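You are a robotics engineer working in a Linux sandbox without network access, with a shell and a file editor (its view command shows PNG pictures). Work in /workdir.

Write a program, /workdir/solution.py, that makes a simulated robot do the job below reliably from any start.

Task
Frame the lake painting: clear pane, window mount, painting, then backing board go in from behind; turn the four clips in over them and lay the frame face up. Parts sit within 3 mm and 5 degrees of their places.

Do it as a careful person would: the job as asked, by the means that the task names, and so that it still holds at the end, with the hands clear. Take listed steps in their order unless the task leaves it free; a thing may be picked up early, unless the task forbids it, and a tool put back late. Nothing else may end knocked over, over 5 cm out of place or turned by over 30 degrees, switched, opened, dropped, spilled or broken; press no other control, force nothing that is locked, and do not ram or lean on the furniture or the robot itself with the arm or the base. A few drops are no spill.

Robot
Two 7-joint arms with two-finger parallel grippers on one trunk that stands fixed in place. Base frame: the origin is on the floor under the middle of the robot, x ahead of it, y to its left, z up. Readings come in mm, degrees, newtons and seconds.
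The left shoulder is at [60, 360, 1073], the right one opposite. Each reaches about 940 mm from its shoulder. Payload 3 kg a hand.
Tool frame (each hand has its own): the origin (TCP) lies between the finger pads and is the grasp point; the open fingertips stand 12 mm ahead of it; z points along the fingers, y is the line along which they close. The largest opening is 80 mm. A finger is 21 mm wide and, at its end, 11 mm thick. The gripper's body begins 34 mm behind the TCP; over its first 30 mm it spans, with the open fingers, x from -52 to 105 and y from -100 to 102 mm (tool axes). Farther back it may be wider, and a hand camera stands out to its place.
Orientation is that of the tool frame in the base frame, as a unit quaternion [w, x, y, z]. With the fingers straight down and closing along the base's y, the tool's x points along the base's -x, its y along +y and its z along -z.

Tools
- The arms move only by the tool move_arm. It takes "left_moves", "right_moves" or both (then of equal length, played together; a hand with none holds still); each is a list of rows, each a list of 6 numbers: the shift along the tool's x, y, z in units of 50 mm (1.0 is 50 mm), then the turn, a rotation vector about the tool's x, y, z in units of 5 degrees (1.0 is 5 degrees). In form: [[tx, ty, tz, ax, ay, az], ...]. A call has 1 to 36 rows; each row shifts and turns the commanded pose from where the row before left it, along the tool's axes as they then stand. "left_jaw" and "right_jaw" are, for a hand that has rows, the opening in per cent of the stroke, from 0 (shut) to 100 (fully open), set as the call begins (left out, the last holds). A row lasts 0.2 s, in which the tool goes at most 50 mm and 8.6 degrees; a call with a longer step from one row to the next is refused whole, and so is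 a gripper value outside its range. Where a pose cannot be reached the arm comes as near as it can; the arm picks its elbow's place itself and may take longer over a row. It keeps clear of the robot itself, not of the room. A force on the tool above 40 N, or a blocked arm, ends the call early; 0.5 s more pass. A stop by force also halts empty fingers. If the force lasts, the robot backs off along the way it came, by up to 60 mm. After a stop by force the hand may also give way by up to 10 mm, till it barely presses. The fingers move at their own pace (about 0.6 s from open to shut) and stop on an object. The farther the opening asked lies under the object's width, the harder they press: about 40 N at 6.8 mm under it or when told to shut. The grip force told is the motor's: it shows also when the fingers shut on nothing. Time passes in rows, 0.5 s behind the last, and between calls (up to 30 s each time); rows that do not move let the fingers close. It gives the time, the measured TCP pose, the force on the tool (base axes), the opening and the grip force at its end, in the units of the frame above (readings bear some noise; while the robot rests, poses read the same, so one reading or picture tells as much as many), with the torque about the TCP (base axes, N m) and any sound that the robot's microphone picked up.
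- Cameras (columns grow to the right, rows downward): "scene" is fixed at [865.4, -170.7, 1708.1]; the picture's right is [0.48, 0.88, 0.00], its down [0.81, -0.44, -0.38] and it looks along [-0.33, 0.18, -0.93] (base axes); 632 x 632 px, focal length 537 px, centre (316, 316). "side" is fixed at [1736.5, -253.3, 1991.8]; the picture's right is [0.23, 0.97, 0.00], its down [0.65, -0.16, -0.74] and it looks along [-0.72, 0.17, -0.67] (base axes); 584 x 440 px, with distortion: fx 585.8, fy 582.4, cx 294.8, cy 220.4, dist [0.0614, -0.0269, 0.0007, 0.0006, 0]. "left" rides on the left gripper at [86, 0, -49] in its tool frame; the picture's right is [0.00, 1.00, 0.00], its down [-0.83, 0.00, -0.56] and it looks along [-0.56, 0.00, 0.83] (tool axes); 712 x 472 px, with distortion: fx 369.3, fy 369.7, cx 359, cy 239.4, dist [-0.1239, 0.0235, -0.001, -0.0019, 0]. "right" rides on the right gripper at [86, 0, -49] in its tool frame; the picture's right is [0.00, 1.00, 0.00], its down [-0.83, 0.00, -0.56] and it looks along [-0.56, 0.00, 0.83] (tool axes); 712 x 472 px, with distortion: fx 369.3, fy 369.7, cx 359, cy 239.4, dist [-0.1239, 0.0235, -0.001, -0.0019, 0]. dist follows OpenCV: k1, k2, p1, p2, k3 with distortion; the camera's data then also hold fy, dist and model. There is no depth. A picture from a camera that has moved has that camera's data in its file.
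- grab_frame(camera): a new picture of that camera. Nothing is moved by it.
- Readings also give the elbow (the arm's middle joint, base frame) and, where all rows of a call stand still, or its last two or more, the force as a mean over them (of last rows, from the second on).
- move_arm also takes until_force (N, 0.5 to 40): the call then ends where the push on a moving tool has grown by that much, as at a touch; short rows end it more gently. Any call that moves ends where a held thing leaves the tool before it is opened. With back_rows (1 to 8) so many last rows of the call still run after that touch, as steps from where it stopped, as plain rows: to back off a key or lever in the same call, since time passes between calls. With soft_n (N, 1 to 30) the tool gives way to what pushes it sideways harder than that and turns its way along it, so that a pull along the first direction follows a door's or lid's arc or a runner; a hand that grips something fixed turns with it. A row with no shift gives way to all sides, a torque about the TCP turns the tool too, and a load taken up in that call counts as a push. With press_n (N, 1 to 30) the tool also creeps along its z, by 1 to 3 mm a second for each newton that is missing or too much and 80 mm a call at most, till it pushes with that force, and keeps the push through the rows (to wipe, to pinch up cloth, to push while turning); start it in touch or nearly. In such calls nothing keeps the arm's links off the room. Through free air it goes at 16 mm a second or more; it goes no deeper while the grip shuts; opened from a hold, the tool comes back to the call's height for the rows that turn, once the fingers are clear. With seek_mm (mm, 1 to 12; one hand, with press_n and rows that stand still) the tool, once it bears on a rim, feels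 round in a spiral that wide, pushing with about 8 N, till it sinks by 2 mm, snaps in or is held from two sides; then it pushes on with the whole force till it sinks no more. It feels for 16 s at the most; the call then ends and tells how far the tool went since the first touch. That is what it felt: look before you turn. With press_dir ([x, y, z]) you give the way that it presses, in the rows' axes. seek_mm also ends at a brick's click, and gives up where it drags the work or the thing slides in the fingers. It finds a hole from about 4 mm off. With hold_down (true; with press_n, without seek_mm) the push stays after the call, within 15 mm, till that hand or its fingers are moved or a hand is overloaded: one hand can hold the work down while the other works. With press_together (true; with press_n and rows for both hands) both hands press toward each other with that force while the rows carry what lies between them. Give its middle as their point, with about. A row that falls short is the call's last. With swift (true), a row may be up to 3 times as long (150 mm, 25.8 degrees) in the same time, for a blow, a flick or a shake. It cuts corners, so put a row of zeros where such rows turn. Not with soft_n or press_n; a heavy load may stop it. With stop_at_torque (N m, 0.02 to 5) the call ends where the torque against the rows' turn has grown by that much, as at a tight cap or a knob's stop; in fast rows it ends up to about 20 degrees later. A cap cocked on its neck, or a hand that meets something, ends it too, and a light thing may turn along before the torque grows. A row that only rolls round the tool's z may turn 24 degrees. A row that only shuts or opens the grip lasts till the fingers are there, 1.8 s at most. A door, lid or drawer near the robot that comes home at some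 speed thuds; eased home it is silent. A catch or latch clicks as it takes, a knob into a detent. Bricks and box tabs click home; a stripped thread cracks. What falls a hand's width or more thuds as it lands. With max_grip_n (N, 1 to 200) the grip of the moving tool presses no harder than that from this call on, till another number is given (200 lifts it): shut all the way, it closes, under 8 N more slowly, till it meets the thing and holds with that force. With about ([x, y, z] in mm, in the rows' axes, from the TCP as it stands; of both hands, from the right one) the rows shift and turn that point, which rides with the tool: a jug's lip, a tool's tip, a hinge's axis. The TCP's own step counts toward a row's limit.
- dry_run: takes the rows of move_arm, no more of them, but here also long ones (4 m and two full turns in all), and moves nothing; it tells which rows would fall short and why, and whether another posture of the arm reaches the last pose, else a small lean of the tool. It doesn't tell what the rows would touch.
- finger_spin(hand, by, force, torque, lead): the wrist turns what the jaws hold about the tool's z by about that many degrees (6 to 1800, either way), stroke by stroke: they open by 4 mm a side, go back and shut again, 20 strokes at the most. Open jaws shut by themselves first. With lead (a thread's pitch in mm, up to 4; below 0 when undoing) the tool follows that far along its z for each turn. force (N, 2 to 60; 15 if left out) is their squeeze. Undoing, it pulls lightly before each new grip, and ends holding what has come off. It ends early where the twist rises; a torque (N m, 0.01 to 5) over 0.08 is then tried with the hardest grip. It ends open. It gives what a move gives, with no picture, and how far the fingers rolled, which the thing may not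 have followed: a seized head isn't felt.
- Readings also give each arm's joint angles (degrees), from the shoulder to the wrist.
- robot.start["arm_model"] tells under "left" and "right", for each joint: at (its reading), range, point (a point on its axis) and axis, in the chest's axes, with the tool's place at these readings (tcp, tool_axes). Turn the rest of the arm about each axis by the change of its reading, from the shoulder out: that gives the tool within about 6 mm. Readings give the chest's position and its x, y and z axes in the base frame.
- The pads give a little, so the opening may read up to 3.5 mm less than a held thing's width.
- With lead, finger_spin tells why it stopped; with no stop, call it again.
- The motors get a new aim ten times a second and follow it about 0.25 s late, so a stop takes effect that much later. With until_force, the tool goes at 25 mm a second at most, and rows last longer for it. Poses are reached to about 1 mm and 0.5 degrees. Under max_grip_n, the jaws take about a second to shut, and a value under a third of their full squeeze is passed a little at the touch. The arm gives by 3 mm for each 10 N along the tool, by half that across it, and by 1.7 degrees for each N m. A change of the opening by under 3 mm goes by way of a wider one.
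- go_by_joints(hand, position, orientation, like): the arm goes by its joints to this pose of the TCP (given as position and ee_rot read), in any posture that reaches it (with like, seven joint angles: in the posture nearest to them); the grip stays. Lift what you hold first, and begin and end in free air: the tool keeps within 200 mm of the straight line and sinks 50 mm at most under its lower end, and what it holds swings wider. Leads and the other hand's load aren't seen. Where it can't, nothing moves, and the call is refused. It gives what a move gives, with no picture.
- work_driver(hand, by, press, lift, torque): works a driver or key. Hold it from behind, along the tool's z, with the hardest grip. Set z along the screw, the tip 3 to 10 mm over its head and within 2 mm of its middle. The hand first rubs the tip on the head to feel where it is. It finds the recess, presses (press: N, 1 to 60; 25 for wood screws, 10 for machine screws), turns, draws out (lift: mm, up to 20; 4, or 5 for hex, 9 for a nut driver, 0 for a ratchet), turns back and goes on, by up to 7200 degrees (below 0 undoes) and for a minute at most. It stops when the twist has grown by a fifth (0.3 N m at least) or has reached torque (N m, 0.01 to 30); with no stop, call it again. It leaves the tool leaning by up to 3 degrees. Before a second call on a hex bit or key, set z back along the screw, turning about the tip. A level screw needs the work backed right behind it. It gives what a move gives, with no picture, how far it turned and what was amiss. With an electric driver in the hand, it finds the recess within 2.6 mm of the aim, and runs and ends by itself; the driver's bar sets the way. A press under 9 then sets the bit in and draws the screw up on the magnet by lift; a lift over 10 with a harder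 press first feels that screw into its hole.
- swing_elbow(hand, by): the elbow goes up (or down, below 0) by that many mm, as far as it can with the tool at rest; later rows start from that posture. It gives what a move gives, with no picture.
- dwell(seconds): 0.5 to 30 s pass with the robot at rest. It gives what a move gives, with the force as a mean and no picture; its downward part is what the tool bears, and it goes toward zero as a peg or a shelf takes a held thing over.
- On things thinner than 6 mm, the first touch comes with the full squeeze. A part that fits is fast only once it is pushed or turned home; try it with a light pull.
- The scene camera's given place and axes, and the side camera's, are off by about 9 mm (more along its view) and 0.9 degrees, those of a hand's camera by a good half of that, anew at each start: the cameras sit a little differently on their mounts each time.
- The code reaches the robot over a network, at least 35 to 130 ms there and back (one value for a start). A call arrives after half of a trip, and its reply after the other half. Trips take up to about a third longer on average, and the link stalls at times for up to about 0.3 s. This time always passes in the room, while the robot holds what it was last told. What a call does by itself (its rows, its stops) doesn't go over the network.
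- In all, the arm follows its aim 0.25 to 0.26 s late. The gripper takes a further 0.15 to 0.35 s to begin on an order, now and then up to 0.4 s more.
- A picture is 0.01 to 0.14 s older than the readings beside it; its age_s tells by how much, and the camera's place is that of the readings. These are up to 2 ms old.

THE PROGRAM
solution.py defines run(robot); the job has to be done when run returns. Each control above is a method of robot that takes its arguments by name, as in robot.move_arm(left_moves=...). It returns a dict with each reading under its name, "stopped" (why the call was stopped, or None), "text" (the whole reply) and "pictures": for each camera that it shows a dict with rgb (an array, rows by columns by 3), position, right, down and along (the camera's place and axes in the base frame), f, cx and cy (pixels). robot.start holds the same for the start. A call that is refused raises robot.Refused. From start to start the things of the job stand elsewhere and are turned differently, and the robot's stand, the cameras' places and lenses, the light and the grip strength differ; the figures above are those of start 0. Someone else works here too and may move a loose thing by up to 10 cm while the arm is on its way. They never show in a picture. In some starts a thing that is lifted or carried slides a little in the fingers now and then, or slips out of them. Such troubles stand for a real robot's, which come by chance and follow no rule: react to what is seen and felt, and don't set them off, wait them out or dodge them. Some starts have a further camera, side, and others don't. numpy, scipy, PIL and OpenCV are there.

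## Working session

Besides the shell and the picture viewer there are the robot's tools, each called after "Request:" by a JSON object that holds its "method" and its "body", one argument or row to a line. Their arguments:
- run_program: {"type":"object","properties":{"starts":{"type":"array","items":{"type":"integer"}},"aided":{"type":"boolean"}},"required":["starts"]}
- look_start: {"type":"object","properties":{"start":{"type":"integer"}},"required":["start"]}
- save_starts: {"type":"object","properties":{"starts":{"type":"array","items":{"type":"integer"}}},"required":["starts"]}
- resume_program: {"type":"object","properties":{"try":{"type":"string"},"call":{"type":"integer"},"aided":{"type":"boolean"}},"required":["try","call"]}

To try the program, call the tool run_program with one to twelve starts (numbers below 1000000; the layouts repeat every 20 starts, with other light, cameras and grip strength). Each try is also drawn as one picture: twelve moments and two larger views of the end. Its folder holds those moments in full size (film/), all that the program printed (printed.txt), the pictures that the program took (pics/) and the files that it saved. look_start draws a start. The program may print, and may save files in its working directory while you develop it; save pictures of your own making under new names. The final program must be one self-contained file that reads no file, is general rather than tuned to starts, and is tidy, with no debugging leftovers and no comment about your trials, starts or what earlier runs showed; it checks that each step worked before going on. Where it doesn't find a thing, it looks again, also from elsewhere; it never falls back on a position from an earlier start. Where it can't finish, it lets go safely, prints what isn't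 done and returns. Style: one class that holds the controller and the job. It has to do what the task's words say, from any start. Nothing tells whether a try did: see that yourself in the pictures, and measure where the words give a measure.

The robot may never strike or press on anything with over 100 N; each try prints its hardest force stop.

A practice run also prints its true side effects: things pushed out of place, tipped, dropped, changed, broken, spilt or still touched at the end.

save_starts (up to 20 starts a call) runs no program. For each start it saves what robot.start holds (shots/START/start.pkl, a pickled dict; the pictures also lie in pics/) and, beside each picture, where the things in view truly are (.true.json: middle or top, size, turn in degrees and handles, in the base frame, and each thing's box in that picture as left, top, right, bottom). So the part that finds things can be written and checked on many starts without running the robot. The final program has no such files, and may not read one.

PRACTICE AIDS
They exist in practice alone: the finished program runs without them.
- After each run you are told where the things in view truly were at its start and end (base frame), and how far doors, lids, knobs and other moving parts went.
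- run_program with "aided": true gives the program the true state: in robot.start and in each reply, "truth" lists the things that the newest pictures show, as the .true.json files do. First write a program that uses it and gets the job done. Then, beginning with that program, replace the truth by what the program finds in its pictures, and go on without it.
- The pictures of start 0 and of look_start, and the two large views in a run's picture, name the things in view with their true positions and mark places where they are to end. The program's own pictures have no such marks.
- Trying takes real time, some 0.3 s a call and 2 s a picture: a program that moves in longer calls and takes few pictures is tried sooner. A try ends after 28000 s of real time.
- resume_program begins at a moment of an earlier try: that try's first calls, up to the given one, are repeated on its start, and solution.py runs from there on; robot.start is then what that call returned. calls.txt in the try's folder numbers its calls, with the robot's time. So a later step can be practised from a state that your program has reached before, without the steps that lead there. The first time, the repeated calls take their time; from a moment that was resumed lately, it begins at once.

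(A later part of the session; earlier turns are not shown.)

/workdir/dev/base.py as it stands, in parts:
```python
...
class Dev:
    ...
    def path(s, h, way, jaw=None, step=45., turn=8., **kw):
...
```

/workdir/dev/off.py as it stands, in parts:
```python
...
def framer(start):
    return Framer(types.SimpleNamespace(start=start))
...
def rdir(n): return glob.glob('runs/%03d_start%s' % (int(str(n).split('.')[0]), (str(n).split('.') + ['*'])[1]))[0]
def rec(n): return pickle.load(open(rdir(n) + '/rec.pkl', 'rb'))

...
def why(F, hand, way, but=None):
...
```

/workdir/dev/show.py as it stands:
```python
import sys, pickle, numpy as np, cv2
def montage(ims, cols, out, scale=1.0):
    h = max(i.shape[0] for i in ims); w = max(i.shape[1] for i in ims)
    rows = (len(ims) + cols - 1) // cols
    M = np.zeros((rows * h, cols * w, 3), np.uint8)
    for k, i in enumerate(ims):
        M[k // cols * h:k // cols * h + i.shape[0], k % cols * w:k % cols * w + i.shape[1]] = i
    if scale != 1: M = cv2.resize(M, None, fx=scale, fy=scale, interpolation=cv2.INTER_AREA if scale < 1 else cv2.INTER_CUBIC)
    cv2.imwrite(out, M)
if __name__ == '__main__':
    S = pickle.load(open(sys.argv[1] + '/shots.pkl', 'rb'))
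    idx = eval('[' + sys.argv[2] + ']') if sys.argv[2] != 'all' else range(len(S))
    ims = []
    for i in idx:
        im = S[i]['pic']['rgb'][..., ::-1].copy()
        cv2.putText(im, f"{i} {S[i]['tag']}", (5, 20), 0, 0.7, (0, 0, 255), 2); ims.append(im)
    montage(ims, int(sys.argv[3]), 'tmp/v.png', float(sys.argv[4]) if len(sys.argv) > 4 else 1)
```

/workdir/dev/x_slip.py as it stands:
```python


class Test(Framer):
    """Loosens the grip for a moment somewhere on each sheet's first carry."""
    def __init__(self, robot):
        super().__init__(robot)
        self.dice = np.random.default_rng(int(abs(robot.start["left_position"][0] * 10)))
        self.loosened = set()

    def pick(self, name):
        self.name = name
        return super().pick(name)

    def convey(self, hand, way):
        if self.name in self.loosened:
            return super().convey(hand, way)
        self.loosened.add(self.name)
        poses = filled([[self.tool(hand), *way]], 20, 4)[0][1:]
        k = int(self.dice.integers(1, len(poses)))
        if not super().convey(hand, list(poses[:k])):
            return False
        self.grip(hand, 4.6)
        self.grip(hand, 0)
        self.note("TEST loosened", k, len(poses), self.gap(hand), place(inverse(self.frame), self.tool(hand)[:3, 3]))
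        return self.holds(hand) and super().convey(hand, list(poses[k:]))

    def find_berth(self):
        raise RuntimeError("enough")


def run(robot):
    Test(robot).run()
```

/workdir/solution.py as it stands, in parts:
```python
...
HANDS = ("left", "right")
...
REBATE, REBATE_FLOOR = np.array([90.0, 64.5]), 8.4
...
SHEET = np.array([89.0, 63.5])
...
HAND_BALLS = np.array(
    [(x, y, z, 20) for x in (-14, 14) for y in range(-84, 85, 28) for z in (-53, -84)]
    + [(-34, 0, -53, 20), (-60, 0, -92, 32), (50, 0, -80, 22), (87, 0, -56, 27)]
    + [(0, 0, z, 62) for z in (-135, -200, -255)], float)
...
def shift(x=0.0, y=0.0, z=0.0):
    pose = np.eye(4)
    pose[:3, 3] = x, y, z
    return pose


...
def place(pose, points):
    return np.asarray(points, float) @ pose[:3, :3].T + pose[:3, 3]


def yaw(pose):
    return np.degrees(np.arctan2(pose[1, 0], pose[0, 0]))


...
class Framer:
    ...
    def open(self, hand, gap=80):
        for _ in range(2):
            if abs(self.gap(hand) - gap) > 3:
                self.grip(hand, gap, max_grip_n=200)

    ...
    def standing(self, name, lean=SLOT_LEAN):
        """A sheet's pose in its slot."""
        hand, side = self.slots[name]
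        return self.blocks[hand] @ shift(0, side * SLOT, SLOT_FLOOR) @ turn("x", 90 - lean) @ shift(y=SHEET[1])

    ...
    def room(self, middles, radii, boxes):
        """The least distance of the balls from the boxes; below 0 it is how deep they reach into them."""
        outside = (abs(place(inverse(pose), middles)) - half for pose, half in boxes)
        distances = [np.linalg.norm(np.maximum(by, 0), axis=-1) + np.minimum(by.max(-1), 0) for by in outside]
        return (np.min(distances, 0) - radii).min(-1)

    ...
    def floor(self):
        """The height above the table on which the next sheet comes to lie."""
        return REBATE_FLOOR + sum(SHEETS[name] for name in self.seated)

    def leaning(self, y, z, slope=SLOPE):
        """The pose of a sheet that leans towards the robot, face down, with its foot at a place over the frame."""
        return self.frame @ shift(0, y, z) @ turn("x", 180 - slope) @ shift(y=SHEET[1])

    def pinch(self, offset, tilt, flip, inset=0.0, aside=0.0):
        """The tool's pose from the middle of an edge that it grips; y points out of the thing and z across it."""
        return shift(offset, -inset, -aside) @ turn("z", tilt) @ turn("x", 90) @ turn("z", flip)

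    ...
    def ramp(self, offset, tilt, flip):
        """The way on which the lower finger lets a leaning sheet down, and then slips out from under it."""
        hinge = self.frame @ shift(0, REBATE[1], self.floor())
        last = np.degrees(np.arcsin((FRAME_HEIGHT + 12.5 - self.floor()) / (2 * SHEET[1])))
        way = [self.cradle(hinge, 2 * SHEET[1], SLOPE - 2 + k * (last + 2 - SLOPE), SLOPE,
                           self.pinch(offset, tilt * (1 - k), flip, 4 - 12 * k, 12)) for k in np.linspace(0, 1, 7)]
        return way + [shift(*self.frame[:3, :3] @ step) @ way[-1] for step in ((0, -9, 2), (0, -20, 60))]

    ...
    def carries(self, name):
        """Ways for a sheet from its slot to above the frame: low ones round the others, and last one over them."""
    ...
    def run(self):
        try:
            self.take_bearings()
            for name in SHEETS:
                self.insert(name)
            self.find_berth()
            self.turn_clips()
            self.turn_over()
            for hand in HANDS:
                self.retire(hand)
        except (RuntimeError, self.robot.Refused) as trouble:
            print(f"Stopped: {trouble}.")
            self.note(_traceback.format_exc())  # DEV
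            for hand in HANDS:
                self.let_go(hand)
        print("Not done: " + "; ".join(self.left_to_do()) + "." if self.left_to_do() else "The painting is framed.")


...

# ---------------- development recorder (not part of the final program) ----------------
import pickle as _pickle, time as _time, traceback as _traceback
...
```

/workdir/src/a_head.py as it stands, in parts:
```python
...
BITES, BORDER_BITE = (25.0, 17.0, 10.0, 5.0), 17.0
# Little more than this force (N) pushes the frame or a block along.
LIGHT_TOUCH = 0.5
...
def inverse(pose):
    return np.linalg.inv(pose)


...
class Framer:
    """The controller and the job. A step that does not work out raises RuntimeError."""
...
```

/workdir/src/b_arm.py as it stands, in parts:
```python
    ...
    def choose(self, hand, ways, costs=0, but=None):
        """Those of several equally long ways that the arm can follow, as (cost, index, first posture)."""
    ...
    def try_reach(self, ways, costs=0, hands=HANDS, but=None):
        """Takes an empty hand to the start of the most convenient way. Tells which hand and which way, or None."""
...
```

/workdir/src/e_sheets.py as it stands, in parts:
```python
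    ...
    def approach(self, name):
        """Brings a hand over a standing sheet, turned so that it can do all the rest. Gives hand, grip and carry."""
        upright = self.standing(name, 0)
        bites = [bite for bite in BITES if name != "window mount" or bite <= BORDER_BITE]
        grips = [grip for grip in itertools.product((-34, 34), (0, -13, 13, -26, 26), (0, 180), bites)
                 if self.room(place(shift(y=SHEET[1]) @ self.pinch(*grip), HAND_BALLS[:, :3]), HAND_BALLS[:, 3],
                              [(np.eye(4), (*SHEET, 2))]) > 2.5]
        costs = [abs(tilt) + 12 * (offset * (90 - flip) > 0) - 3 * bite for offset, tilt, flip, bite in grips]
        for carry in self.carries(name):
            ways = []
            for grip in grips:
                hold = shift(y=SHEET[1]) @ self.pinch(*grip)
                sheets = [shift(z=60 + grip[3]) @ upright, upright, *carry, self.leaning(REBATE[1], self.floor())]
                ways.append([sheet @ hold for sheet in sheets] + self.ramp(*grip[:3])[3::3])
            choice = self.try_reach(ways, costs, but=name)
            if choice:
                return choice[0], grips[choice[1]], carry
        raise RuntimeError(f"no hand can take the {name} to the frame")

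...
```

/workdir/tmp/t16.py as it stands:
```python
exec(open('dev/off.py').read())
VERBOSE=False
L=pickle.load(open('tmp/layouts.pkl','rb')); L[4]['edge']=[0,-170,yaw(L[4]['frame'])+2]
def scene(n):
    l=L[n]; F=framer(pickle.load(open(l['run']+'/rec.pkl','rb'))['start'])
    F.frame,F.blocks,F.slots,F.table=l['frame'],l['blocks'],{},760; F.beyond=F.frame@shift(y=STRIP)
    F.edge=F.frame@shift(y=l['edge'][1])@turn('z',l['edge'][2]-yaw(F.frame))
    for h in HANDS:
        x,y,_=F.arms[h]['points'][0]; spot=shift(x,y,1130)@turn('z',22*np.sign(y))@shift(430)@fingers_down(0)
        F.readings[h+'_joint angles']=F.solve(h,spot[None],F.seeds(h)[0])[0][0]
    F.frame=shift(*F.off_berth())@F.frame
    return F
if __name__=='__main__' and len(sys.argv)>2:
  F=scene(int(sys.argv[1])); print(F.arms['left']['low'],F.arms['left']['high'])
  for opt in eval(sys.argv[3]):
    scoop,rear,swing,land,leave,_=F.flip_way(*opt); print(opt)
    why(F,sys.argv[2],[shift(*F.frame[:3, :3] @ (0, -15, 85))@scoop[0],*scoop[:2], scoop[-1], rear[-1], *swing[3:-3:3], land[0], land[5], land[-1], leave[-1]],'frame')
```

Request:
{"method": "run_program", "body": {
  "starts": [20,21,23,24,25,26,28,29]
}}

```text
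start 20: the program ran to its end; ended at 490 s after 283 calls; force stops 0; side effects: none; picture: runs/029_start20/film.png
truly, at the start (base frame, mm): picture frame middle [673.0, 25.0, 769.0], turned -45.0 degrees; clear pane middle [491.0, 190.0, 829.0], turned -43.0 degrees; window mount middle [813.0, -158.0, 829.0], turned -44.0 degrees; lake painting middle [521.0, 223.0, 829.0], turned -43.0 degrees; backing board middle [843.0, -126.0, 829.0], turned -44.0 degrees; slotted block middle [503.0, 204.0, 771.0], turned -43.0 degrees; kitchen scale tare button middle [650.0, 289.0, 779.0], slid to -0.0 (shut 0.0, open 2.0); left frame clip middle [599.0, 93.0, 782.0], turned to 0.0 degrees (shut 0.0, open 90.0); sponge middle [728.0, 271.0, 776.0]; kitchen scale middle [672.0, 389.0, 769.0], turned -45.0 degrees; front frame clip middle [723.0, 81.0, 782.0], turned to 0.0 degrees (shut 0.0, open 90.0); eraser middle [810.0, 202.0, 766.0], turned -20.0 degrees; back frame clip middle [623.0, -31.0, 782.0], turned to 0.0 degrees (shut 0.0, open 90.0); water mister middle [799.0, 573.0, 872.0], turned -105.0 degrees; right frame clip middle [747.0, -43.0, 782.0], turned to 0.0 degrees (shut 0.0, open 90.0); water mister trigger middle [807.0, 603.0, 940.0], turned to -0.0 degrees (shut 0.0, open 20.0)
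truly, at the end (base frame, mm): picture frame middle [674.0, 29.0, 769.0], turned -45.0 degrees; clear pane middle [674.0, 30.0, 769.0], turned -45.0 degrees; window mount middle [675.0, 30.0, 771.0], turned -45.0 degrees; lake painting middle [675.0, 29.0, 773.0], turned -45.0 degrees; backing board middle [675.0, 29.0, 776.0], turned -45.0 degrees; right frame clip middle [748.0, -39.0, 782.0], turned to 0.0 degrees (shut 0.0, open 90.0); back frame clip middle [624.0, -27.0, 782.0], turned to 0.0 degrees (shut 0.0, open 90.0); front frame clip middle [724.0, 85.0, 782.0], turned to 0.0 degrees (shut 0.0, open 90.0); left frame clip middle [600.0, 97.0, 782.0], turned to 0.0 degrees (shut 0.0, open 90.0); slotted block middle [826.0, -144.0, 771.0], turned -44.0 degrees; steel ruler middle [863.0, 71.0, 761.0], turned -43.0 degrees; pencil middle [909.0, 88.0, 763.0], turned -48.0 degrees; eraser middle [810.0, 202.0, 766.0], turned -20.0 degrees; slotted block middle [503.0, 203.0, 771.0], turned -43.0 degrees; sponge middle [728.0, 271.0, 776.0]; kitchen scale tare button middle [650.0, 289.0, 779.0], slid to -0.0 (shut 0.0, open 2.0)
truly, parts that move: kitchen scale tare button slides from 0 (shut) to 2 (open) mm: -0 at the start, -0 to -0 on the way, -0 at the end; left frame clip turns from 0 (shut) to 90 (open) degrees: 0 at the start, 0 to 0 on the way, 0 at the end; front frame clip turns from 0 (shut) to 90 (open) degrees: 0 at the start, 0 to 0 on the way, 0 at the end; back frame clip turns from 0 (shut) to 90 (open) degrees: 0 at the start, 0 to 0 on the way, 0 at the end; right frame clip turns from 0 (shut) to 90 (open) degrees: 0 at the start, 0 to 0 on the way, 0 at the end; water mister trigger turns from 0 (shut) to 20 (open) degrees: -0 at the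 start, -0 to -0 on the way, -0 at the end
Stopped: enough.
Not done: the clips are not all turned in; the frame does not lie face up.

start 21: the program ran to its end; ended at 507 s after 289 calls; force stops 0; side effects: none; picture: runs/029_start21/film.png
truly, at the start (base frame, mm): 
truly, at the end (base frame, mm): 
truly, parts that move: back frame clip turns from 0 (shut) to 90 (open) degrees: 0 at the start, 0 to 0 on the way, 0 at the end; left frame clip turns from 0 (shut) to 90 (open) degrees: 0 at the start, 0 to 0 on the way, 0 at the end; front frame clip turns from 0 (shut) to 90 (open) degrees: 0 at the start, 0 to 0 on the way, 0 at the end; right frame clip turns from 0 (shut) to 90 (open) degrees: 0 at the start, 0 to 0 on the way, 0 at the end; kitchen scale tare button slides from 0 (shut) to 2 (open) mm: -0 at the start, -0 to -0 on the way, -0 at the end; paper tin lid turns from 0 (shut) to 150 (open) degrees: -0 at the start, -0 to -0 on the way, -0 at the end
Stopped: enough.
Not done: the clips are not all turned in; the frame does not lie face up.

start 23: the program ran to its end; ended at 466 s after 281 calls; force stops 0; side effects: none; picture: runs/029_start23/film.png
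truly, at the start (base frame, mm): picture frame middle [577.0, -64.0, 769.0], turned -39.0 degrees; clear pane middle [416.0, 91.0, 829.0], turned -40.0 degrees; window mount middle [739.0, -246.0, 829.0], turned -42.0 degrees; lake painting middle [444.0, 125.0, 829.0], turned -40.0 degrees; backing board middle [768.0, -213.0, 829.0], turned -42.0 degrees; kitchen scale tare button middle [544.0, 183.0, 779.0], slid to -0.0 (shut 0.0, open 2.0); sponge middle [622.0, 165.0, 776.0]; kitchen scale middle [566.0, 283.0, 769.0], turned -45.0 degrees; front frame clip middle [621.0, -3.0, 782.0], turned to 0.0 degrees (shut 0.0, open 90.0); slotted block middle [752.0, -232.0, 771.0], turned -42.0 degrees; slotted block middle [428.0, 105.0, 771.0], turned -40.0 degrees; eraser middle [704.0, 96.0, 766.0], turned -20.0 degrees; left frame clip middle [496.0, -4.0, 782.0], turned to 0.0 degrees (shut 0.0, open 90.0); right frame clip middle [658.0, -124.0, 782.0], turned to 0.0 degrees (shut 0.0, open 90.0); back frame clip middle [533.0, -125.0, 782.0], turned to 0.0 degrees (shut 0.0, open 90.0); water mister trigger middle [701.0, 497.0, 940.0], turned to -0.0 degrees (shut 0.0, open 20.0)
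truly, at the end (base frame, mm): picture frame middle [579.0, -63.0, 769.0], turned -39.0 degrees; clear pane middle [580.0, -63.0, 769.0], turned -39.0 degrees; window mount middle [579.0, -62.0, 771.0], turned -39.0 degrees; lake painting middle [579.0, -63.0, 773.0], turned -38.0 degrees; backing board middle [580.0, -63.0, 776.0], turned -39.0 degrees; right frame clip middle [660.0, -123.0, 782.0], turned to 0.0 degrees (shut 0.0, open 90.0); back frame clip middle [535.0, -124.0, 782.0], turned to 0.0 degrees (shut 0.0, open 90.0); front frame clip middle [623.0, -2.0, 782.0], turned to 0.0 degrees (shut 0.0, open 90.0); left frame clip middle [498.0, -4.0, 782.0], turned to 0.0 degrees (shut 0.0, open 90.0); slotted block middle [752.0, -232.0, 771.0], turned -42.0 degrees; steel ruler middle [757.0, -35.0, 761.0], turned -43.0 degrees; pencil middle [803.0, -18.0, 763.0], turned -48.0 degrees; eraser middle [704.0, 96.0, 766.0], turned -20.0 degrees; slotted block middle [428.0, 106.0, 771.0], turned -40.0 degrees; sponge middle [622.0, 165.0, 776.0]; water mister middle [693.0, 467.0, 872.0], turned -105.0 degrees
truly, parts that move: kitchen scale tare button slides from 0 (shut) to 2 (open) mm: -0 at the start, -0 to -0 on the way, -0 at the end; front frame clip turns from 0 (shut) to 90 (open) degrees: 0 at the start, 0 to 0 on the way, 0 at the end; left frame clip turns from 0 (shut) to 90 (open) degrees: 0 at the start, 0 to 0 on the way, 0 at the end; right frame clip turns from 0 (shut) to 90 (open) degrees: 0 at the start, 0 to 0 on the way, 0 at the end; back frame clip turns from 0 (shut) to 90 (open) degrees: 0 at the start, 0 to 0 on the way, 0 at the end; water mister trigger turns from 0 (shut) to 20 (open) degrees: -0 at the start, -0 to -0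 on the way, -0 at the end
Stopped: enough.
Not done: the clips are not all turned in; the frame does not lie face up.

start 24: the program ran to its end; ended at 441 s after 251 calls; force stops 0; side effects: none; picture: runs/029_start24/film.png
truly, at the start (base frame, mm): picture frame middle [711.0, 41.0, 769.0], turned -47.0 degrees; clear pane middle [523.0, 223.0, 829.0], turned -43.0 degrees; window mount middle [835.0, -166.0, 829.0], turned -56.0 degrees; lake painting middle [553.0, 255.0, 829.0], turned -43.0 degrees; backing board middle [871.0, -142.0, 829.0], turned -56.0 degrees; slotted block middle [535.0, 236.0, 771.0], turned -43.0 degrees; kitchen scale tare button middle [650.0, 289.0, 779.0], slid to -0.0 (shut 0.0, open 2.0); left frame clip middle [639.0, 111.0, 782.0], turned to 0.0 degrees (shut 0.0, open 90.0); back frame clip middle [659.0, -14.0, 782.0], turned to 0.0 degrees (shut 0.0, open 90.0); sponge middle [728.0, 271.0, 776.0]; kitchen scale middle [672.0, 389.0, 769.0], turned -45.0 degrees; front frame clip middle [763.0, 95.0, 782.0], turned to 0.0 degrees (shut 0.0, open 90.0); right frame clip middle [783.0, -30.0, 782.0], turned to 0.0 degrees (shut 0.0, open 90.0); slotted block middle [850.0, -156.0, 771.0], turned -56.0 degrees; eraser middle [810.0, 202.0, 766.0], turned -20.0 degrees
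truly, at the end (base frame, mm): picture frame middle [717.0, 41.0, 769.0], turned -47.0 degrees; clear pane middle [718.0, 41.0, 769.0], turned -47.0 degrees; window mount middle [718.0, 41.0, 771.0], turned -47.0 degrees; lake painting middle [717.0, 42.0, 773.0], turned -47.0 degrees; backing board middle [871.0, -142.0, 829.0], turned -56.0 degrees; kitchen scale middle [672.0, 389.0, 769.0], turned -45.0 degrees; water mister middle [799.0, 573.0, 872.0], turned -105.0 degrees
truly, parts that move: kitchen scale tare button slides from 0 (shut) to 2 (open) mm: -0 at the start, -0 to -0 on the way, -0 at the end; left frame clip turns from 0 (shut) to 90 (open) degrees: 0 at the start, 0 to 0 on the way, 0 at the end; back frame clip turns from 0 (shut) to 90 (open) degrees: 0 at the start, 0 to 0 on the way, 0 at the end; front frame clip turns from 0 (shut) to 90 (open) degrees: 0 at the start, 0 to 0 on the way, 0 at the end; right frame clip turns from 0 (shut) to 90 (open) degrees: 0 at the start, 0 to 0 on the way, 0 at the end; water mister trigger turns from 0 (shut) to 20 (open) degrees: -0 at the start, -0 to -0 on the way, -0 at the end
Stopped: no hand can take the backing board to the frame.
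Not done: the backing board is not in the frame; the clips are not all turned in; the frame does not lie face up.

start 25: the program ran to its end; ended at 549 s after 320 calls; force stops 0; side effects: none; picture: runs/029_start25/film.png
truly, at the start (base frame, mm): picture frame middle [583.0, 28.0, 769.0], turned -49.0 degrees; clear pane middle [311.0, 179.0, 829.0], turned -79.0 degrees; window mount middle [697.0, -203.0, 829.0], turned -47.0 degrees; lake painting middle [354.0, 187.0, 829.0], turned -79.0 degrees; backing board middle [729.0, -173.0, 829.0], turned -47.0 degrees; sponge middle [586.0, 271.0, 776.0]; eraser middle [668.0, 202.0, 766.0], turned -20.0 degrees; kitchen scale tare button middle [508.0, 289.0, 779.0], slid to -0.0 (shut 0.0, open 2.0); kitchen scale middle [530.0, 389.0, 769.0], turned -45.0 degrees; front frame clip middle [637.0, 80.0, 782.0], turned to 0.0 degrees (shut 0.0, open 90.0); back frame clip middle [529.0, -24.0, 782.0], turned to 0.0 degrees (shut 0.0, open 90.0); left frame clip middle [514.0, 101.0, 782.0], turned to 0.0 degrees (shut 0.0, open 90.0); right frame clip middle [652.0, -45.0, 782.0], turned to 0.0 degrees (shut 0.0, open 90.0); slotted block middle [710.0, -190.0, 771.0], turned -47.0 degrees; water mister trigger middle [666.0, 602.0, 940.0], turned to -0.0 degrees (shut 0.0, open 20.0); pencil middle [768.0, 88.0, 763.0], turned -48.0 degrees
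truly, at the end (base frame, mm): picture frame middle [591.0, 33.0, 769.0], turned -50.0 degrees; clear pane middle [592.0, 33.0, 769.0], turned -50.0 degrees; window mount middle [592.0, 34.0, 771.0], turned -50.0 degrees; lake painting middle [592.0, 33.0, 773.0], turned -50.0 degrees; backing board middle [592.0, 34.0, 776.0], turned -50.0 degrees; right frame clip middle [660.0, -41.0, 782.0], turned to 0.0 degrees (shut 0.0, open 90.0); back frame clip middle [537.0, -19.0, 782.0], turned to 0.0 degrees (shut 0.0, open 90.0); front frame clip middle [646.0, 85.0, 782.0], turned to 0.0 degrees (shut 0.0, open 90.0); left frame clip middle [523.0, 107.0, 782.0], turned to 0.0 degrees (shut 0.0, open 90.0); steel ruler middle [721.0, 71.0, 761.0], turned -43.0 degrees; slotted block middle [709.0, -191.0, 771.0], turned -47.0 degrees; water mister trigger middle [666.0, 602.0, 940.0], turned to -0.0 degrees (shut 0.0, open 20.0); pencil middle [768.0, 88.0, 763.0], turned -48.0 degrees; eraser middle [668.0, 202.0, 766.0], turned -20.0 degrees; water mister middle [658.0, 573.0, 872.0], turned -105.0 degrees; watercolour paper sheet middle [845.0, 138.0, 760.0]
truly, parts that move: kitchen scale tare button slides from 0 (shut) to 2 (open) mm: -0 at the start, -0 to -0 on the way, -0 at the end; front frame clip turns from 0 (shut) to 90 (open) degrees: 0 at the start, 0 to 0 on the way, 0 at the end; back frame clip turns from 0 (shut) to 90 (open) degrees: 0 at the start, 0 to 0 on the way, 0 at the end; left frame clip turns from 0 (shut) to 90 (open) degrees: 0 at the start, 0 to 0 on the way, 0 at the end; right frame clip turns from 0 (shut) to 90 (open) degrees: 0 at the start, 0 to 0 on the way, 0 at the end; water mister trigger turns from 0 (shut) to 20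 (open) degrees: -0 at the start, -0 to -0 on the way, -0 at the end
Stopped: enough.
Not done: the clips are not all turned in; the frame does not lie face up.

start 26: the program ran to its end; ended at 515 s after 301 calls; force stops 0; side effects: none; picture: runs/029_start26/film.png
truly, at the start (base frame, mm): picture frame middle [568.0, -26.0, 769.0], turned -41.0 degrees; clear pane middle [436.0, 178.0, 829.0], turned -78.0 degrees; window mount middle [764.0, -238.0, 829.0], turned -23.0 degrees; lake painting middle [479.0, 188.0, 829.0], turned -78.0 degrees; backing board middle [781.0, -197.0, 829.0], turned -23.0 degrees; sponge middle [622.0, 236.0, 776.0]; kitchen scale tare button middle [544.0, 254.0, 779.0], slid to -0.0 (shut 0.0, open 2.0); kitchen scale middle [566.0, 354.0, 769.0], turned -45.0 degrees; eraser middle [704.0, 166.0, 766.0], turned -20.0 degrees; slotted block middle [454.0, 182.0, 771.0], turned -78.0 degrees; front frame clip middle [614.0, 33.0, 782.0], turned to 0.0 degrees (shut 0.0, open 90.0); water mister middle [693.0, 538.0, 872.0], turned -105.0 degrees; left frame clip middle [489.0, 36.0, 782.0], turned to 0.0 degrees (shut 0.0, open 90.0); steel ruler middle [757.0, 36.0, 761.0], turned -43.0 degrees; pencil middle [803.0, 53.0, 763.0], turned -48.0 degrees; round brush middle [903.0, 222.0, 764.0], turned -43.0 degrees
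truly, at the end (base frame, mm): picture frame middle [570.0, -22.0, 769.0], turned -41.0 degrees; clear pane middle [572.0, -21.0, 769.0], turned -41.0 degrees; window mount middle [571.0, -21.0, 771.0], turned -41.0 degrees; lake painting middle [571.0, -22.0, 773.0], turned -41.0 degrees; backing board middle [571.0, -21.0, 776.0], turned -41.0 degrees; right frame clip middle [649.0, -84.0, 782.0], turned to 6.9 degrees (shut 0.0, open 90.0); back frame clip middle [524.0, -81.0, 782.0], turned to 0.0 degrees (shut 0.0, open 90.0); front frame clip middle [617.0, 38.0, 782.0], turned to 0.0 degrees (shut 0.0, open 90.0); left frame clip middle [492.0, 41.0, 782.0], turned to 0.0 degrees (shut 0.0, open 90.0); slotted block middle [771.0, -221.0, 771.0], turned -23.0 degrees; steel ruler middle [757.0, 36.0, 761.0], turned -43.0 degrees; pencil middle [803.0, 53.0, 763.0], turned -48.0 degrees; eraser middle [704.0, 166.0, 766.0], turned -20.0 degrees; water mister middle [693.0, 538.0, 872.0], turned -105.0 degrees; slotted block middle [454.0, 182.0, 771.0], turned -78.0 degrees; sponge middle [622.0, 236.0, 776.0]
truly, parts that move: kitchen scale tare button slides from 0 (shut) to 2 (open) mm: -0 at the start, -0 to -0 on the way, -0 at the end; front frame clip turns from 0 (shut) to 90 (open) degrees: 0 at the start, 0 to 0 on the way, 0 at the end; left frame clip turns from 0 (shut) to 90 (open) degrees: 0 at the start, 0 to 0 on the way, 0 at the end; back frame clip turns from 0 (shut) to 90 (open) degrees: 0 at the start, 0 to 0 on the way, 0 at the end; right frame clip turns from 0 (shut) to 90 (open) degrees: 0 at the start, 0 to 6.9 on the way, 6.9 at the end; water mister trigger turns from 0 (shut) to 20 (open) degrees: -0 at the start, -0 to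 -0 on the way, -0 at the end
Stopped: enough.
Not done: the clips are not all turned in; the frame does not lie face up.

start 28: the program ran to its end; ended at 317 s after 217 calls; force stops 0; side effects: none; picture: runs/029_start28/film.png
truly, at the start (base frame, mm): 
truly, at the end (base frame, mm): picture frame middle [539.0, -60.0, 769.0], turned -48.0 degrees; clear pane middle [606.0, 3.0, 783.0], turned -47.0 degrees; window mount middle [733.0, -238.0, 829.0], turned -14.0 degrees; lake painting middle [378.0, 170.0, 829.0], turned -44.0 degrees; backing board middle [743.0, -195.0, 829.0], turned -14.0 degrees; slotted block middle [360.0, 152.0, 771.0], turned -44.0 degrees; kitchen scale tare button middle [508.0, 219.0, 779.0], slid to -0.0 (shut 0.0, open 2.0); kitchen scale middle [530.0, 318.0, 769.0], turned -45.0 degrees; sponge middle [586.0, 201.0, 776.0]; left frame clip middle [468.0, 11.0, 782.0], turned to 0.0 degrees (shut 0.0, open 90.0); front frame clip middle [592.0, -6.0, 782.0], turned to 0.1 degrees (shut 0.0, open 90.0); eraser middle [668.0, 131.0, 766.0], turned -20.0 degrees; back frame clip middle [487.0, -114.0, 782.0], turned to 0.0 degrees (shut 0.0, open 90.0); water mister middle [657.0, 502.0, 872.0], turned -105.0 degrees
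truly, parts that move: back frame clip turns from 0 (shut) to 90 (open) degrees: 0 at the start, 0 to 0 on the way, 0 at the end; left frame clip turns from 0 (shut) to 90 (open) degrees: 0 at the start, 0 to 0 on the way, 0 at the end; front frame clip turns from 0 (shut) to 90 (open) degrees: 0 at the start, 0 to 0.1 on the way, 0.1 at the end; right frame clip turns from 0 (shut) to 90 (open) degrees: 0 at the start, 0 to 0 on the way, 0 at the end; kitchen scale tare button slides from 0 (shut) to 2 (open) mm: -0 at the start, -0 to -0 on the way, -0 at the end; water mister trigger turns from 0 (shut) to 20 (open) degrees: -0 at the start, -0 to -0 on the way, -0 at the end
Stopped: the clear pane is not to be had from its slot.
Not done: the clear pane is not in the frame; the window mount is not in the frame; the painting is not in the frame; the backing board is not in the frame; the clips are not all turned in; the frame does not lie face up.

start 29: the program ran to its end; ended at 460 s after 269 calls; force stops 0; side effects: none; picture: runs/029_start29/film.png
truly, at the start (base frame, mm): picture frame middle [610.0, -67.0, 769.0], turned -48.0 degrees; clear pane middle [459.0, 89.0, 829.0], turned -14.0 degrees; window mount middle [796.0, -322.0, 829.0], turned -41.0 degrees; lake painting middle [469.0, 132.0, 829.0], turned -14.0 degrees; backing board middle [825.0, -289.0, 829.0], turned -41.0 degrees; kitchen scale tare button middle [614.0, 183.0, 779.0], slid to -0.0 (shut 0.0, open 2.0); sponge middle [692.0, 165.0, 776.0]; front frame clip middle [662.0, -13.0, 782.0], turned to 0.0 degrees (shut 0.0, open 90.0); eraser middle [774.0, 96.0, 766.0], turned -20.0 degrees; kitchen scale middle [636.0, 283.0, 769.0], turned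 -45.0 degrees; left frame clip middle [539.0, 4.0, 782.0], turned to 0.0 degrees (shut 0.0, open 90.0); slotted block middle [463.0, 107.0, 771.0], turned -14.0 degrees; back frame clip middle [557.0, -121.0, 782.0], turned to 0.0 degrees (shut 0.0, open 90.0); steel ruler middle [827.0, -35.0, 761.0], turned -43.0 degrees; right frame clip middle [680.0, -138.0, 782.0], turned to 0.0 degrees (shut 0.0, open 90.0); water mister trigger middle [771.0, 497.0, 940.0], turned to -0.0 degrees (shut 0.0, open 20.0)
truly, at the end (base frame, mm): picture frame middle [618.0, -71.0, 769.0], turned -49.0 degrees; clear pane middle [619.0, -71.0, 769.0], turned -49.0 degrees; window mount middle [618.0, -70.0, 771.0], turned -49.0 degrees; lake painting middle [619.0, -71.0, 773.0], turned -49.0 degrees; backing board middle [618.0, -70.0, 776.0], turned -49.0 degrees; right frame clip middle [687.0, -144.0, 782.0], turned to 1.0 degrees (shut 0.0, open 90.0); back frame clip middle [564.0, -124.0, 782.0], turned to 0.0 degrees (shut 0.0, open 90.0); front frame clip middle [672.0, -19.0, 782.0], turned to 0.0 degrees (shut 0.0, open 90.0); left frame clip middle [548.0, 1.0, 782.0], turned to 0.0 degrees (shut 0.0, open 90.0); steel ruler middle [827.0, -35.0, 761.0], turned -43.0 degrees; slotted block middle [808.0, -308.0, 771.0], turned -41.0 degrees; pencil middle [874.0, -18.0, 763.0], turned -48.0 degrees; eraser middle [774.0, 96.0, 766.0], turned -20.0 degrees; water mister trigger middle [771.0, 497.0, 940.0], turned to -0.0 degrees (shut 0.0, open 20.0); slotted block middle [463.0, 108.0, 771.0], turned -14.0 degrees; sponge middle [692.0, 165.0, 776.0]
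truly, parts that move: kitchen scale tare button slides from 0 (shut) to 2 (open) mm: -0 at the start, -0 to -0 on the way, -0 at the end; front frame clip turns from 0 (shut) to 90 (open) degrees: 0 at the start, 0 to 0 on the way, 0 at the end; left frame clip turns from 0 (shut) to 90 (open) degrees: 0 at the start, 0 to 0 on the way, 0 at the end; back frame clip turns from 0 (shut) to 90 (open) degrees: 0 at the start, 0 to 0 on the way, 0 at the end; right frame clip turns from 0 (shut) to 90 (open) degrees: 0 at the start, 0 to 1 on the way, 1 at the end; water mister trigger turns from 0 (shut) to 20 (open) degrees: -0 at the start, -0 to -0 on the way, -0 at the end
Stopped: enough.
Not done: the clips are not all turned in; the frame does not lie face up.
```

```bash
cd /workdir; python3 dev/sumry.py 029 | sed 's/TEST loosened/L/g'; echo; tail -n 40 runs/029_start24/notes.txt | grep -v "^ " | cut -c1-200 | tail -n 16; echo; grep -A22 "picked clear" runs/029_start28/notes.txt | cut -c1-170 | grep -v reach | head -30
```

```text
029_start20 |l25 1.4 L 18 24 1.10 [ 34.05   4.4  131.7 ] S(1 -23 -0° 1.00) f0.5 |r17 1.5 L 3 24 1.10 [209.4  -25.72 142.6 ] CAUGHT0/21 S(-4 -10 -0° 1.00) f0.4 |l25 1.4 L 12 25 1.20 [-15.69  29.12 135.  ] CAUGHT0/13 S(10 -19 -4° 0.88) f1.6 |r25 2.2 L 9 22 2.20 [ 23.46  26.03 135.  ] CAUGHT0/13 S(-5 -17 2° 1.00) f-1.1 RuntimeError: enough
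029_start21 |lt1317 1.7 L 5 27 1.30 [-192.71  -46.45  141.8 ] CAUGHT8/23 S(13 -10 -2° 1.00) f0.2 |rt-1317 1.3 L 9 32 0.90 [162.38 -96.75 141.6 ] CAUGHT0/23 S(-13 -16 7° 1.00) f0.7 |lt2617 1.2 L 14 25 0.90 [-51.66  25.72 144.3 ] CAUGHT0/11 S(3 -17 -2° 0.97) f0.2 |rt-1325 2.5 L 11 22 2.20 [ 54.55  26.37 136.2 ] CAUGHT0/12 S(-3 -17 1° 0.92) f-0.7 RuntimeError: enough
029_start23 |l25 1.5 L 19 22 1.10 [ 33.05 -10.15 123.8 ] S(2 -22 -1° 0.97) f-0.6 |r17 1.5 L 8 24 1.10 [122.24 -15.71 143.  ] CAUGHT0/16 S(-12 -14 5° 1.00) f-0.3 |l25 1.5 L 1 22 1.10 [-170.28   56.88  134.2 ] REFUSED go_by_joints it found no way there; nothing moved REFUSED go_by_joints it found no way there; nothing moved REFUSED go_by_joints it found no way there; nothing moved S(0 -10 0° 0.88) S(0 -4 -0° 0.70) f-3.3 |r25 2.1 L 15 25 2.30 [ 33.59  28.33 136.5 ] CAUGHT0/10 S(-1 -20 -1° 0.94) f-1.9 RuntimeError: enough
029_start24 P-0.9 |l25 1.3 L 10 25 1.20 [-51.02  14.94 134.  ] CAUGHT3/15 S(28 -24 -10° 1.00) f-0.3 |r17 1.2 L 22 24 1.20 [-33.49 -22.15 127.6 ] S(-2 -18 0° 1.00) f-0.5 |l25 1.2 L 8 25 1.10 [-90.72  28.92 134.3 ] S(2 -15 -2° 0.96) f6.3 f1.6 RuntimeError: no hand can take the backing board to the fram
029_start25 |r25 1.3 L 33 39 1.10 [-34.62   4.33 132.4 ] CAUGHT1/6 S(2 -24 -0° 1.00) f-0.2 |rt-1317 0.9 L 4 25 1.40 [203.22 -58.05 147.  ] CAUGHT0/21 S(-7 -14 2° 0.97) f0.5 |r25 1.4 L 9 25 1.00 [-144.67   -3.79  133.1 ] CAUGHT0/17 S(-27 -22 11° 1.00) f-0.0 P5.8 P5.4 nudge 0.00 8 |r25 2.2 L 8 25 2.30 [148.18   3.9  135.8 ] CAUGHT0/17 S(45 -30 -13° 1.00) f-1.9 RuntimeError: enough
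029_start26 |l25 1.5 L 7 25 1.30 [-116.42   19.95  134.5 ] REFUSED go_by_joints it found no way there; nothing moved REFUSED go_by_joints it found no way there; nothing moved REFUSED go_by_joints it found no way there; nothing moved S(7 -13 -3° 1.00) f-0.1 |r17 1.3 L 11 29 0.70 [153.73 -49.23 144.2 ] CAUGHT0/18 S(21 -27 -10° 1.00) f-0.9 |l25 1.3 L 7 22 1.30 [-53.4   49.59 134.7 ] CAUGHT0/15 S(13 -18 -4° 0.88) f0.1 |r25 2.6 L 8 25 2.20 [161.37  23.01 134.9 ] CAUGHT0/17 S(34 -26 -9° 1.00) f-1.9 RuntimeError: enough
029_start28 |l25 1.6 CAUGHT3/15 L 15 25 0.00 [ 34.88  29.54 167.4 ] slipped #18 P-2.0 P-inf P-inf P-inf |l25 0.0 |l25 0.0 |l25 0.1 |l25 0.0 |l25 0.0 RuntimeError: the clear pane is not to be had from its slot
029_start29 |l25 1.6 L 11 22 1.10 [ 16.12  30.5  134.4 ] CAUGHT0/11 S(18 -27 -6° 1.00) f-0.0 |r17 1.5 L 8 27 1.50 [197.48 -20.55 143.4 ] CAUGHT0/19 S(4 -10 -2° 1.00) f-0.8 |l25 1.2 L 5 25 1.60 [-140.64   37.27  134.3 ] S(5 -12 -3° 0.97) f-0.1 |r25 2.6 L 7 27 2.60 [201.81  22.1  135.2 ] CAUGHT0/20 S(-16 -12 1° 0.94) f-1.0 RuntimeError: enough

[236 t=415] via left 10 124.02
[241]    stop move_arm: stopped in row 11 (left hand): the force on the tool changed by as much as was asked; the commanded pose now l
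[241 t=423] probe left 0.00 [0.3, -0.6, -0.1]
[242 t=424] reach 72 [('left', 6, 17), ('left', 60, 18), ('left', 60, 18), ('left', 60, 18), ('left', 42, 19)]
[246]    stop move_arm: stopped in row 11 (left hand): the force on the tool changed by as much as was asked; the commanded pose now l
[246 t=431] probe left -0.10 [-0.5, -0.2, 0.0]
[247 t=432] reach 8 [('left', 0, 13), ('left', 1, 14), ('left', 7, 14), ('left', 0, 14), ('left', 7, 15)]
[247 t=432] via left 10 727.58
[249 t=436] reach 52 []
[249 t=436] reach 52 []
[249 t=436] reach 52 []
[249 t=436] reach 52 []
[249 t=436] reach 52 []
[249 t=436] Traceback (most recent call last):
RuntimeError: no hand can take the backing board to the frame


[84 t=120] picked clear pane left (34, 0, 180, 25.0) 1.60 30.00
[86]    stop move_arm: stopped in row 5 (left hand): the force on the tool changed by as much as was asked; the commanded pose now li
[86 t=125] caught 3 15 1.10
[90 t=138] TEST loosened 15 25 0.00 [ 34.88  29.54 167.4 ]
[92 t=139] slipped #18
[101]    stop move_arm: stopped in row 11 (left hand): the force on the tool changed by as much as was asked; the commanded pose now l
[101 t=151] probe left -2.00 [-0.3, -0.8, -0.5]
[106 t=159] probe left -inf [0.5, 0.5, 0.6]
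[107 t=160] via left 10 188.70
[112 t=166] frame left [538.43 -59.87 778.26] -47.54 51 1.00 #19
[116 t=173] probe left -inf [0.9, -0.1, 0.1]
[121 t=180] probe left -inf [-0.3, -1.0, 0.8]
[122 t=181] via left 10 123.35
[127 t=187] frame left [538.62 -59.91 778.13] -47.57 53 1.00 #20
[130 t=192] block left [359.71 152.23 781.91] -44.33 0.57 30 1.00 #21
--
[141 t=209] picked clear pane left (34, 0, 180, 25.0) 0.00 23.60
[147 t=216] block left [359.69 152.55 782.04] -44.34 0.63 30 1.00 #23
[153 t=226] stands [0. 0. 0. 0. 1. 1. 1. 1. 1. 1. 1.] [1. 1. 1. 1. 1. 1. 1. 1. 1. 1. 1.] #24
[159 t=233] picked clear pane left (34, 0, 180, 25.0) 0.00 23.60
[165 t=241] block left [359.85 152.5  781.83] -44.40 0.62 30 1.00 #25
[171 t=251] stands [0. 0. 0. 0. 1. 1. 1. 1. 1. 1. 1.] [1. 1. 1. 1. 1. 1. 1. 1. 1. 1. 1.] #26
[174 t=256] picked clear pane left (34, 0, 180, 25.0) 0.10 23.00
[180 t=264] block left [359.95 152.49 782.16] -44.28 0.64 30 1.00 #27
[186 t=275] stands [0. 0. 0. 0. 1. 1. 1. 1. 1. 1. 1.] [1. 1. 1. 1. 1. 1. 1. 1. 1. 1. 1.] #28
[190 t=281] picked clear pane left (34, 0, 180, 25.0) 0.00 23.30
[196 t=288] block left [359.87 152.33 781.95] -44.37 0.62 30 1.00 #29
[202 t=298] stands [0. 0. 0. 0. 1. 1. 1. 1. 1. 1. 1.] [1. 1. 1. 1. 1. 1. 1. 1. 1. 1. 1.] #30
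[209 t=306] picked clear pane left (34, 0, 180, 25.0) 0.00 23.10
[215 t=314] block left [359.76 152.55 782.03] -44.31 0.63 30 1.00 #31
```

```bash
cd /workdir && cat >> dev/off.py <<'E'

def state(n, call=None):
    """The program's state when it asks for the call after `call`, as a Framer of the present source."""
    R = rec(n); log = list(R['log'][:call]); code = open(rdir(n) + '/solution.py').read()
    code = code[:code.index('# ---------------- development recorder')]
    G = {'_traceback': __import__('traceback')}; exec(compile(code, 'old', 'exec'), G); box_ = []
    class End(BaseException): pass
    class Refused(Exception): pass
    class Rb:
        start = R['start']
        def __getattr__(s, name):
            def g(**kw):
                if not log: raise End
                was, _, o = log.pop(0); assert was == name, (was, name, len(log))
                if isinstance(o, str): raise Refused(o)
                return o
            return g
    Rb.Refused = Refused
    G['Framer'].note = lambda self, *a, show=None: box_.append(self) if not box_ else None
    try: G['run'](Rb())
    except End: pass
    F = framer(R['start']); F.__dict__.update({k: v for k, v in box_[0].__dict__.items() if k != 'robot'}); return F
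E
cat > tmp/t23.py <<'E'
exec(open('dev/off.py').read())
import os
if not os.path.exists('tmp/s24.pkl'):
    F=state('29.24',249); pickle.dump({k:v for k,v in F.__dict__.items() if k!='robot'},open('tmp/s24.pkl','wb'))
F=framer(rec('29.24')['start']); F.__dict__.update(pickle.load(open('tmp/s24.pkl','rb')))
name='backing board'; print(F.slots,F.frame[:3,3],F.blocks['right'][:3,3],yaw(F.blocks['right']))
upright=F.standing(name,0); carry=next(F.carries(name))
for grip in [(34,26,180,10),(-34,26,0,10),(34,-26,180,10),(-34,-26,0,10),(-34,26,180,10),(34,26,0,10),(-34,-26,180,10),(34,-26,0,10)]:
    hold = shift(y=SHEET[1]) @ F.pinch(*grip)
    sheets = [shift(z=60 + grip[3]) @ upright, upright, *carry, F.leaning(REBATE[1], F.floor())]
    way=[sheet @ hold for sheet in sheets] + F.ramp(*grip[:3])[3::3]
    print(grip, F.room(place(hold, HAND_BALLS[:, :3]), HAND_BALLS[:, 3],[(np.eye(4), (*SHEET, 2))]))
    for h in HANDS: why(F,h,way,name)
E
time python3 tmp/t23.py | cut -c1-170
```

```text
Stopped: no hand can take the backing board to the frame.
{'backing board': ('right', 1)} [716.6   40.89 759.8 ] [ 850.49 -156.05  759.8 ] -55.91986006015237
(34, 26, 180, 10) -24.805823177896386
(-34, 26, 0, 10) 2.73146546302722
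right [ 26  70 -11  28 -16  77 -99] dies 0/24 spare 1 clear 158 ball 35 182 q [ 26  70 -11  28 -15  77 -99]
right [  30   71  -25   28   -2   77 -101] dies 0/24 spare 3 clear 158 ball 35 182 q [  30   71  -24   28   -3   77 -101]
(34, -26, 180, 10) 2.73146546302722
(-34, -26, 0, 10) -24.805823177896386
(-34, 26, 180, 10) 11.49888839880876
right [ 28  71 -17  28 -10  77  80] dies 0/24 spare 2 clear 150 ball 38 150 q [ 28  71 -17  28  -9  77  80]
right [ 31  72 -30  28   3  77  78] dies 0/24 spare 3 clear 150 ball 38 150 q [ 31  72 -29  28   2  77  78]
(34, 26, 0, 10) 2.73146546302722
(-34, -26, 180, 10) 2.73146546302722
(34, -26, 0, 10) 11.49888839880876
real	0m49.302s
user	0m46.327s
sys	0m4.093s
```

```bash
cd /workdir && python3 - <<'E'
p='src/e_sheets.py'; s=open(p).read()
old=s[s.index('        grips = [grip for grip in itertools.product((-34, 34)'):s.index('            choice = self.try_reach(ways, costs, but=name)')]
new='''        grips = [(side * offset, side * tilt, flip, bite) for side in (-1, 1) for offset, tilt in PINCHES
                 for flip in (0, 180) for bite in bites]
        grips = [grip for grip in grips if self.room(place(shift(y=SHEET[1]) @ self.pinch(*grip), HAND_BALLS[:, :3]),
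                                                     HAND_BALLS[:, 3], [(np.eye(4), (*SHEET, 2))]) > 2.5]
        costs = [abs(offset) + abs(tilt) + 12 * (offset * (90 - flip) > 0) - 3 * bite for offset, tilt, flip, bite in grips]
        for carry in self.carries(name):
            ways = []
            for grip in grips:
                hold = shift(y=SHEET[1]) @ self.pinch(*grip)
                sheets = [upright, *carry, self.leaning(REBATE[1], self.floor())]
                ways.append([shift(z=25 + grip[3]) @ upright @ hold @ shift(z=-35), *(sheet @ hold for sheet in sheets),
                             *self.ramp(*grip[:3])[3::3]])
'''
s=s.replace(old,new)
open(p,'w').write(s)
p='src/a_head.py'; s=open(p).read()
s=s.replace('''# Little more than this force''','''# Where along that edge it can be held, and how far the hand then tilts in the sheet's plane (degrees).
PINCHES = [(34, 0), (34, -13), (34, 13), (34, -26), (34, 26), (55, -26), (55, -39)]
# Little more than this force''')
open(p,'w').write(s)
E
cat > tmp/t23.py <<'E'
exec(open('dev/off.py').read())
VERBOSE=False
F=framer(rec('29.24')['start']); F.__dict__.update(pickle.load(open('tmp/s24.pkl','rb')))
name='backing board'; B=F.blocks['right']
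def tr(self,ways,costs=0,hands=HANDS,but=None):
    ch=sorted([(*c,h) for h in hands for c in self.choose(h,ways,costs,but)[:8]],key=lambda c:c[0])
    return (ch[0][3],ch[0][1]) if ch else None
Framer.try_reach=tr
for dx,dy in [(0,0),(15,0),(30,0),(45,0),(60,0),(30,30),(0,-60),(30,-60)]:
    F.blocks['right']=shift(dx,dy)@B; t=time.time()
    try: print(dx,dy,F.approach(name)[:2],round(time.time()-t,1))
    except RuntimeError as e: print(dx,dy,e)
E
python3 tmp/t23.py
```

```text
0 0 ('right', (-55, 26, 0, 17.0)) 1.6
15 0 no hand can take the backing board to the frame
30 0 no hand can take the backing board to the frame
45 0 no hand can take the backing board to the frame
60 0 no hand can take the backing board to the frame
30 30 no hand can take the backing board to the frame
0 -60 ('right', (-34, 13, 180, 25.0)) 1.3
30 -60 ('right', (-55, 26, 0, 17.0)) 1.0
```

```bash
cd /workdir && cat tmp/t13.py; echo ------; cat tmp/t14.py; ls tmp/*.pkl
```

```text
exec(open('dev/off.py').read())
VERBOSE=False
L=pickle.load(open('tmp/layouts.pkl','rb'))
for n in (map(int,sys.argv[1:]) if sys.argv[1:] else sorted(L)):
    l=L[n]; F=framer(pickle.load(open(l['run']+'/rec.pkl','rb'))['start'])
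    F.frame,F.blocks,F.slots,F.table=l['frame'],l['blocks'],dict(l['slots']),760; F.beyond=F.frame@shift(y=STRIP)
    def park():
        for h in HANDS:
            x,y,_=F.arms[h]['points'][0]; spot=shift(x,y,1130)@turn('z',22*np.sign(y))@shift(430)@fingers_down(0)
            F.readings[h+'_joint angles']=F.solve(h,spot[None],F.seeds(h)[0])[0][0]
    park(); out='%2d'%n
    def try_reach(ways,costs=0,hands=HANDS,but=None):
        F.tries+=1; c=[(*c,h) for h in hands for c in F.choose(h,ways,costs,but)[:1]]
        if c: c=min(c,key=lambda c:c[0]); return c[3],c[1]
    F.try_reach=try_reach
    for name in SHEETS:
        F.tries=0; t=time.time()
        try:
            h,g,c=F.approach(name); P=np.array([place(inverse(F.frame),p[:3,3]) for p in c[:4]])
            out+=' | %s %s try%d len %.0f ymin %.0f z%.0f %.0fs'%(h[0],','.join('%d'%x for x in g),F.tries,np.linalg.norm(np.diff(P,axis=0),axis=1).sum(),P[:,1].min(),P[:,2].max()-63.5,time.time()-t)
        except RuntimeError as e: out+=' | FAIL %d'%F.tries
        del F.slots[name]; F.seated.append(name)
    print(out,flush=True)
------
__name__='x'; exec(open('tmp/t16.py').read())
for n in map(int,sys.argv[1:]):
    F=scene(n); t=time.time(); plans,ways,costs=F.flips()
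    options = list(itertools.product((-20, 20), (0, 180), (22, 27, 33), (-180, 180, -169, 169), (140, 90)))
    c=sorted([(*c,h) for h in HANDS for c in F.choose(h,ways,costs,'frame')],key=lambda c:c[0])
    if not c: print(n,'FAIL'); continue
    scoop,rear,swing,land,leave,lying=plans[c[0][1]]; hold=inverse(scoop[-1])@(F.frame@shift(y=FRAME[1])@turn('x',-options[c[0][1]][2])@shift(y=-FRAME[1]))
    W=filled([rear+swing+land[:6]],5,2)[0]; pts=np.vstack([box(*FRAME,18),[(0,83,28),(0,-83,28)]])
    Z=np.array([place(w@hold,pts)[:,2].min()-760 for w in W]); P=np.array([place(w@hold,box(*FRAME,18)) for w in W])
    print(n,[len({(x[1],x[3]) for x in c if options[x[1]][2]==p}) for p in (22,27,33)],c[0][3],options[c[0][1]],round(c[0][0])+203,'room %.0f'%F.room(P,0,[(b,(*BLOCK,22)) for b in F.blocks.values()]).min(),'len',len(W),'%.0fs'%(time.time()-t), place(inverse(F.edge)@lying,box(*FRAME,0))[:,1].min().round(),Z[::8].round().astype(int) if n%10==1 else '')
tmp/L.pkl
tmp/layouts.pkl
tmp/s24.pkl
tmp/watch.pkl
tmp/watch19.pkl
tmp/x.pkl
```

```bash
cd /workdir && nproc && cat tmp/t16.py && cat > tmp/t24.py <<'E'
exec(open('dev/off.py').read())
L=pickle.load(open('tmp/layouts.pkl','rb'))
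for n in sorted(L):
    l=L[n]; f=l['frame']; out='%2d frame %s %4.0f'%(n,f[:2,3].round(),yaw(f))
    E=l.get('edge')
    if E is not None:
        out+=' | edge yaw %.0f dist %.0f'%(yaw(E),-inverse(E)[1,3]); 
        for p in (f,l['blocks']['left'],l['blocks']['right']):
            q=inverse(E@shift(inverse(E)[0,3]))@p; out+=' | %5.0f %4.0f %4.0f°'%(q[0,3],q[1,3],yaw(q))
    print(out, list(l) if n==0 else '')
E
python3 tmp/t24.py
```

```text
2
exec(open('dev/off.py').read())
VERBOSE=False
L=pickle.load(open('tmp/layouts.pkl','rb')); L[4]['edge']=[0,-170,yaw(L[4]['frame'])+2]
def scene(n):
    l=L[n]; F=framer(pickle.load(open(l['run']+'/rec.pkl','rb'))['start'])
    F.frame,F.blocks,F.slots,F.table=l['frame'],l['blocks'],{},760; F.beyond=F.frame@shift(y=STRIP)
    F.edge=F.frame@shift(y=l['edge'][1])@turn('z',l['edge'][2]-yaw(F.frame))
    for h in HANDS:
        x,y,_=F.arms[h]['points'][0]; spot=shift(x,y,1130)@turn('z',22*np.sign(y))@shift(430)@fingers_down(0)
        F.readings[h+'_joint angles']=F.solve(h,spot[None],F.seeds(h)[0])[0][0]
    F.frame=shift(*F.off_berth())@F.frame
    return F
if __name__=='__main__' and len(sys.argv)>2:
  F=scene(int(sys.argv[1])); print(F.arms['left']['low'],F.arms['left']['high'])
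  for opt in eval(sys.argv[3]):
    scoop,rear,swing,land,leave,_=F.flip_way(*opt); print(opt)
    why(F,sys.argv[2],[shift(*F.frame[:3, :3] @ (0, -15, 85))@scoop[0],*scoop[:2], scoop[-1], rear[-1], *swing[3:-3:3], land[0], land[5], land[-1], leave[-1]],'frame')Traceback (most recent call last):
  File "/workdir/tmp/t24.py", line 7, in <module>
    out+=' | edge yaw %.0f dist %.0f'%(yaw(E),-inverse(E)[1,3]);
                                       ~~~^^^
  File "built", line 81, in yaw
TypeError: list indices must be integers or slices, not tuple
```

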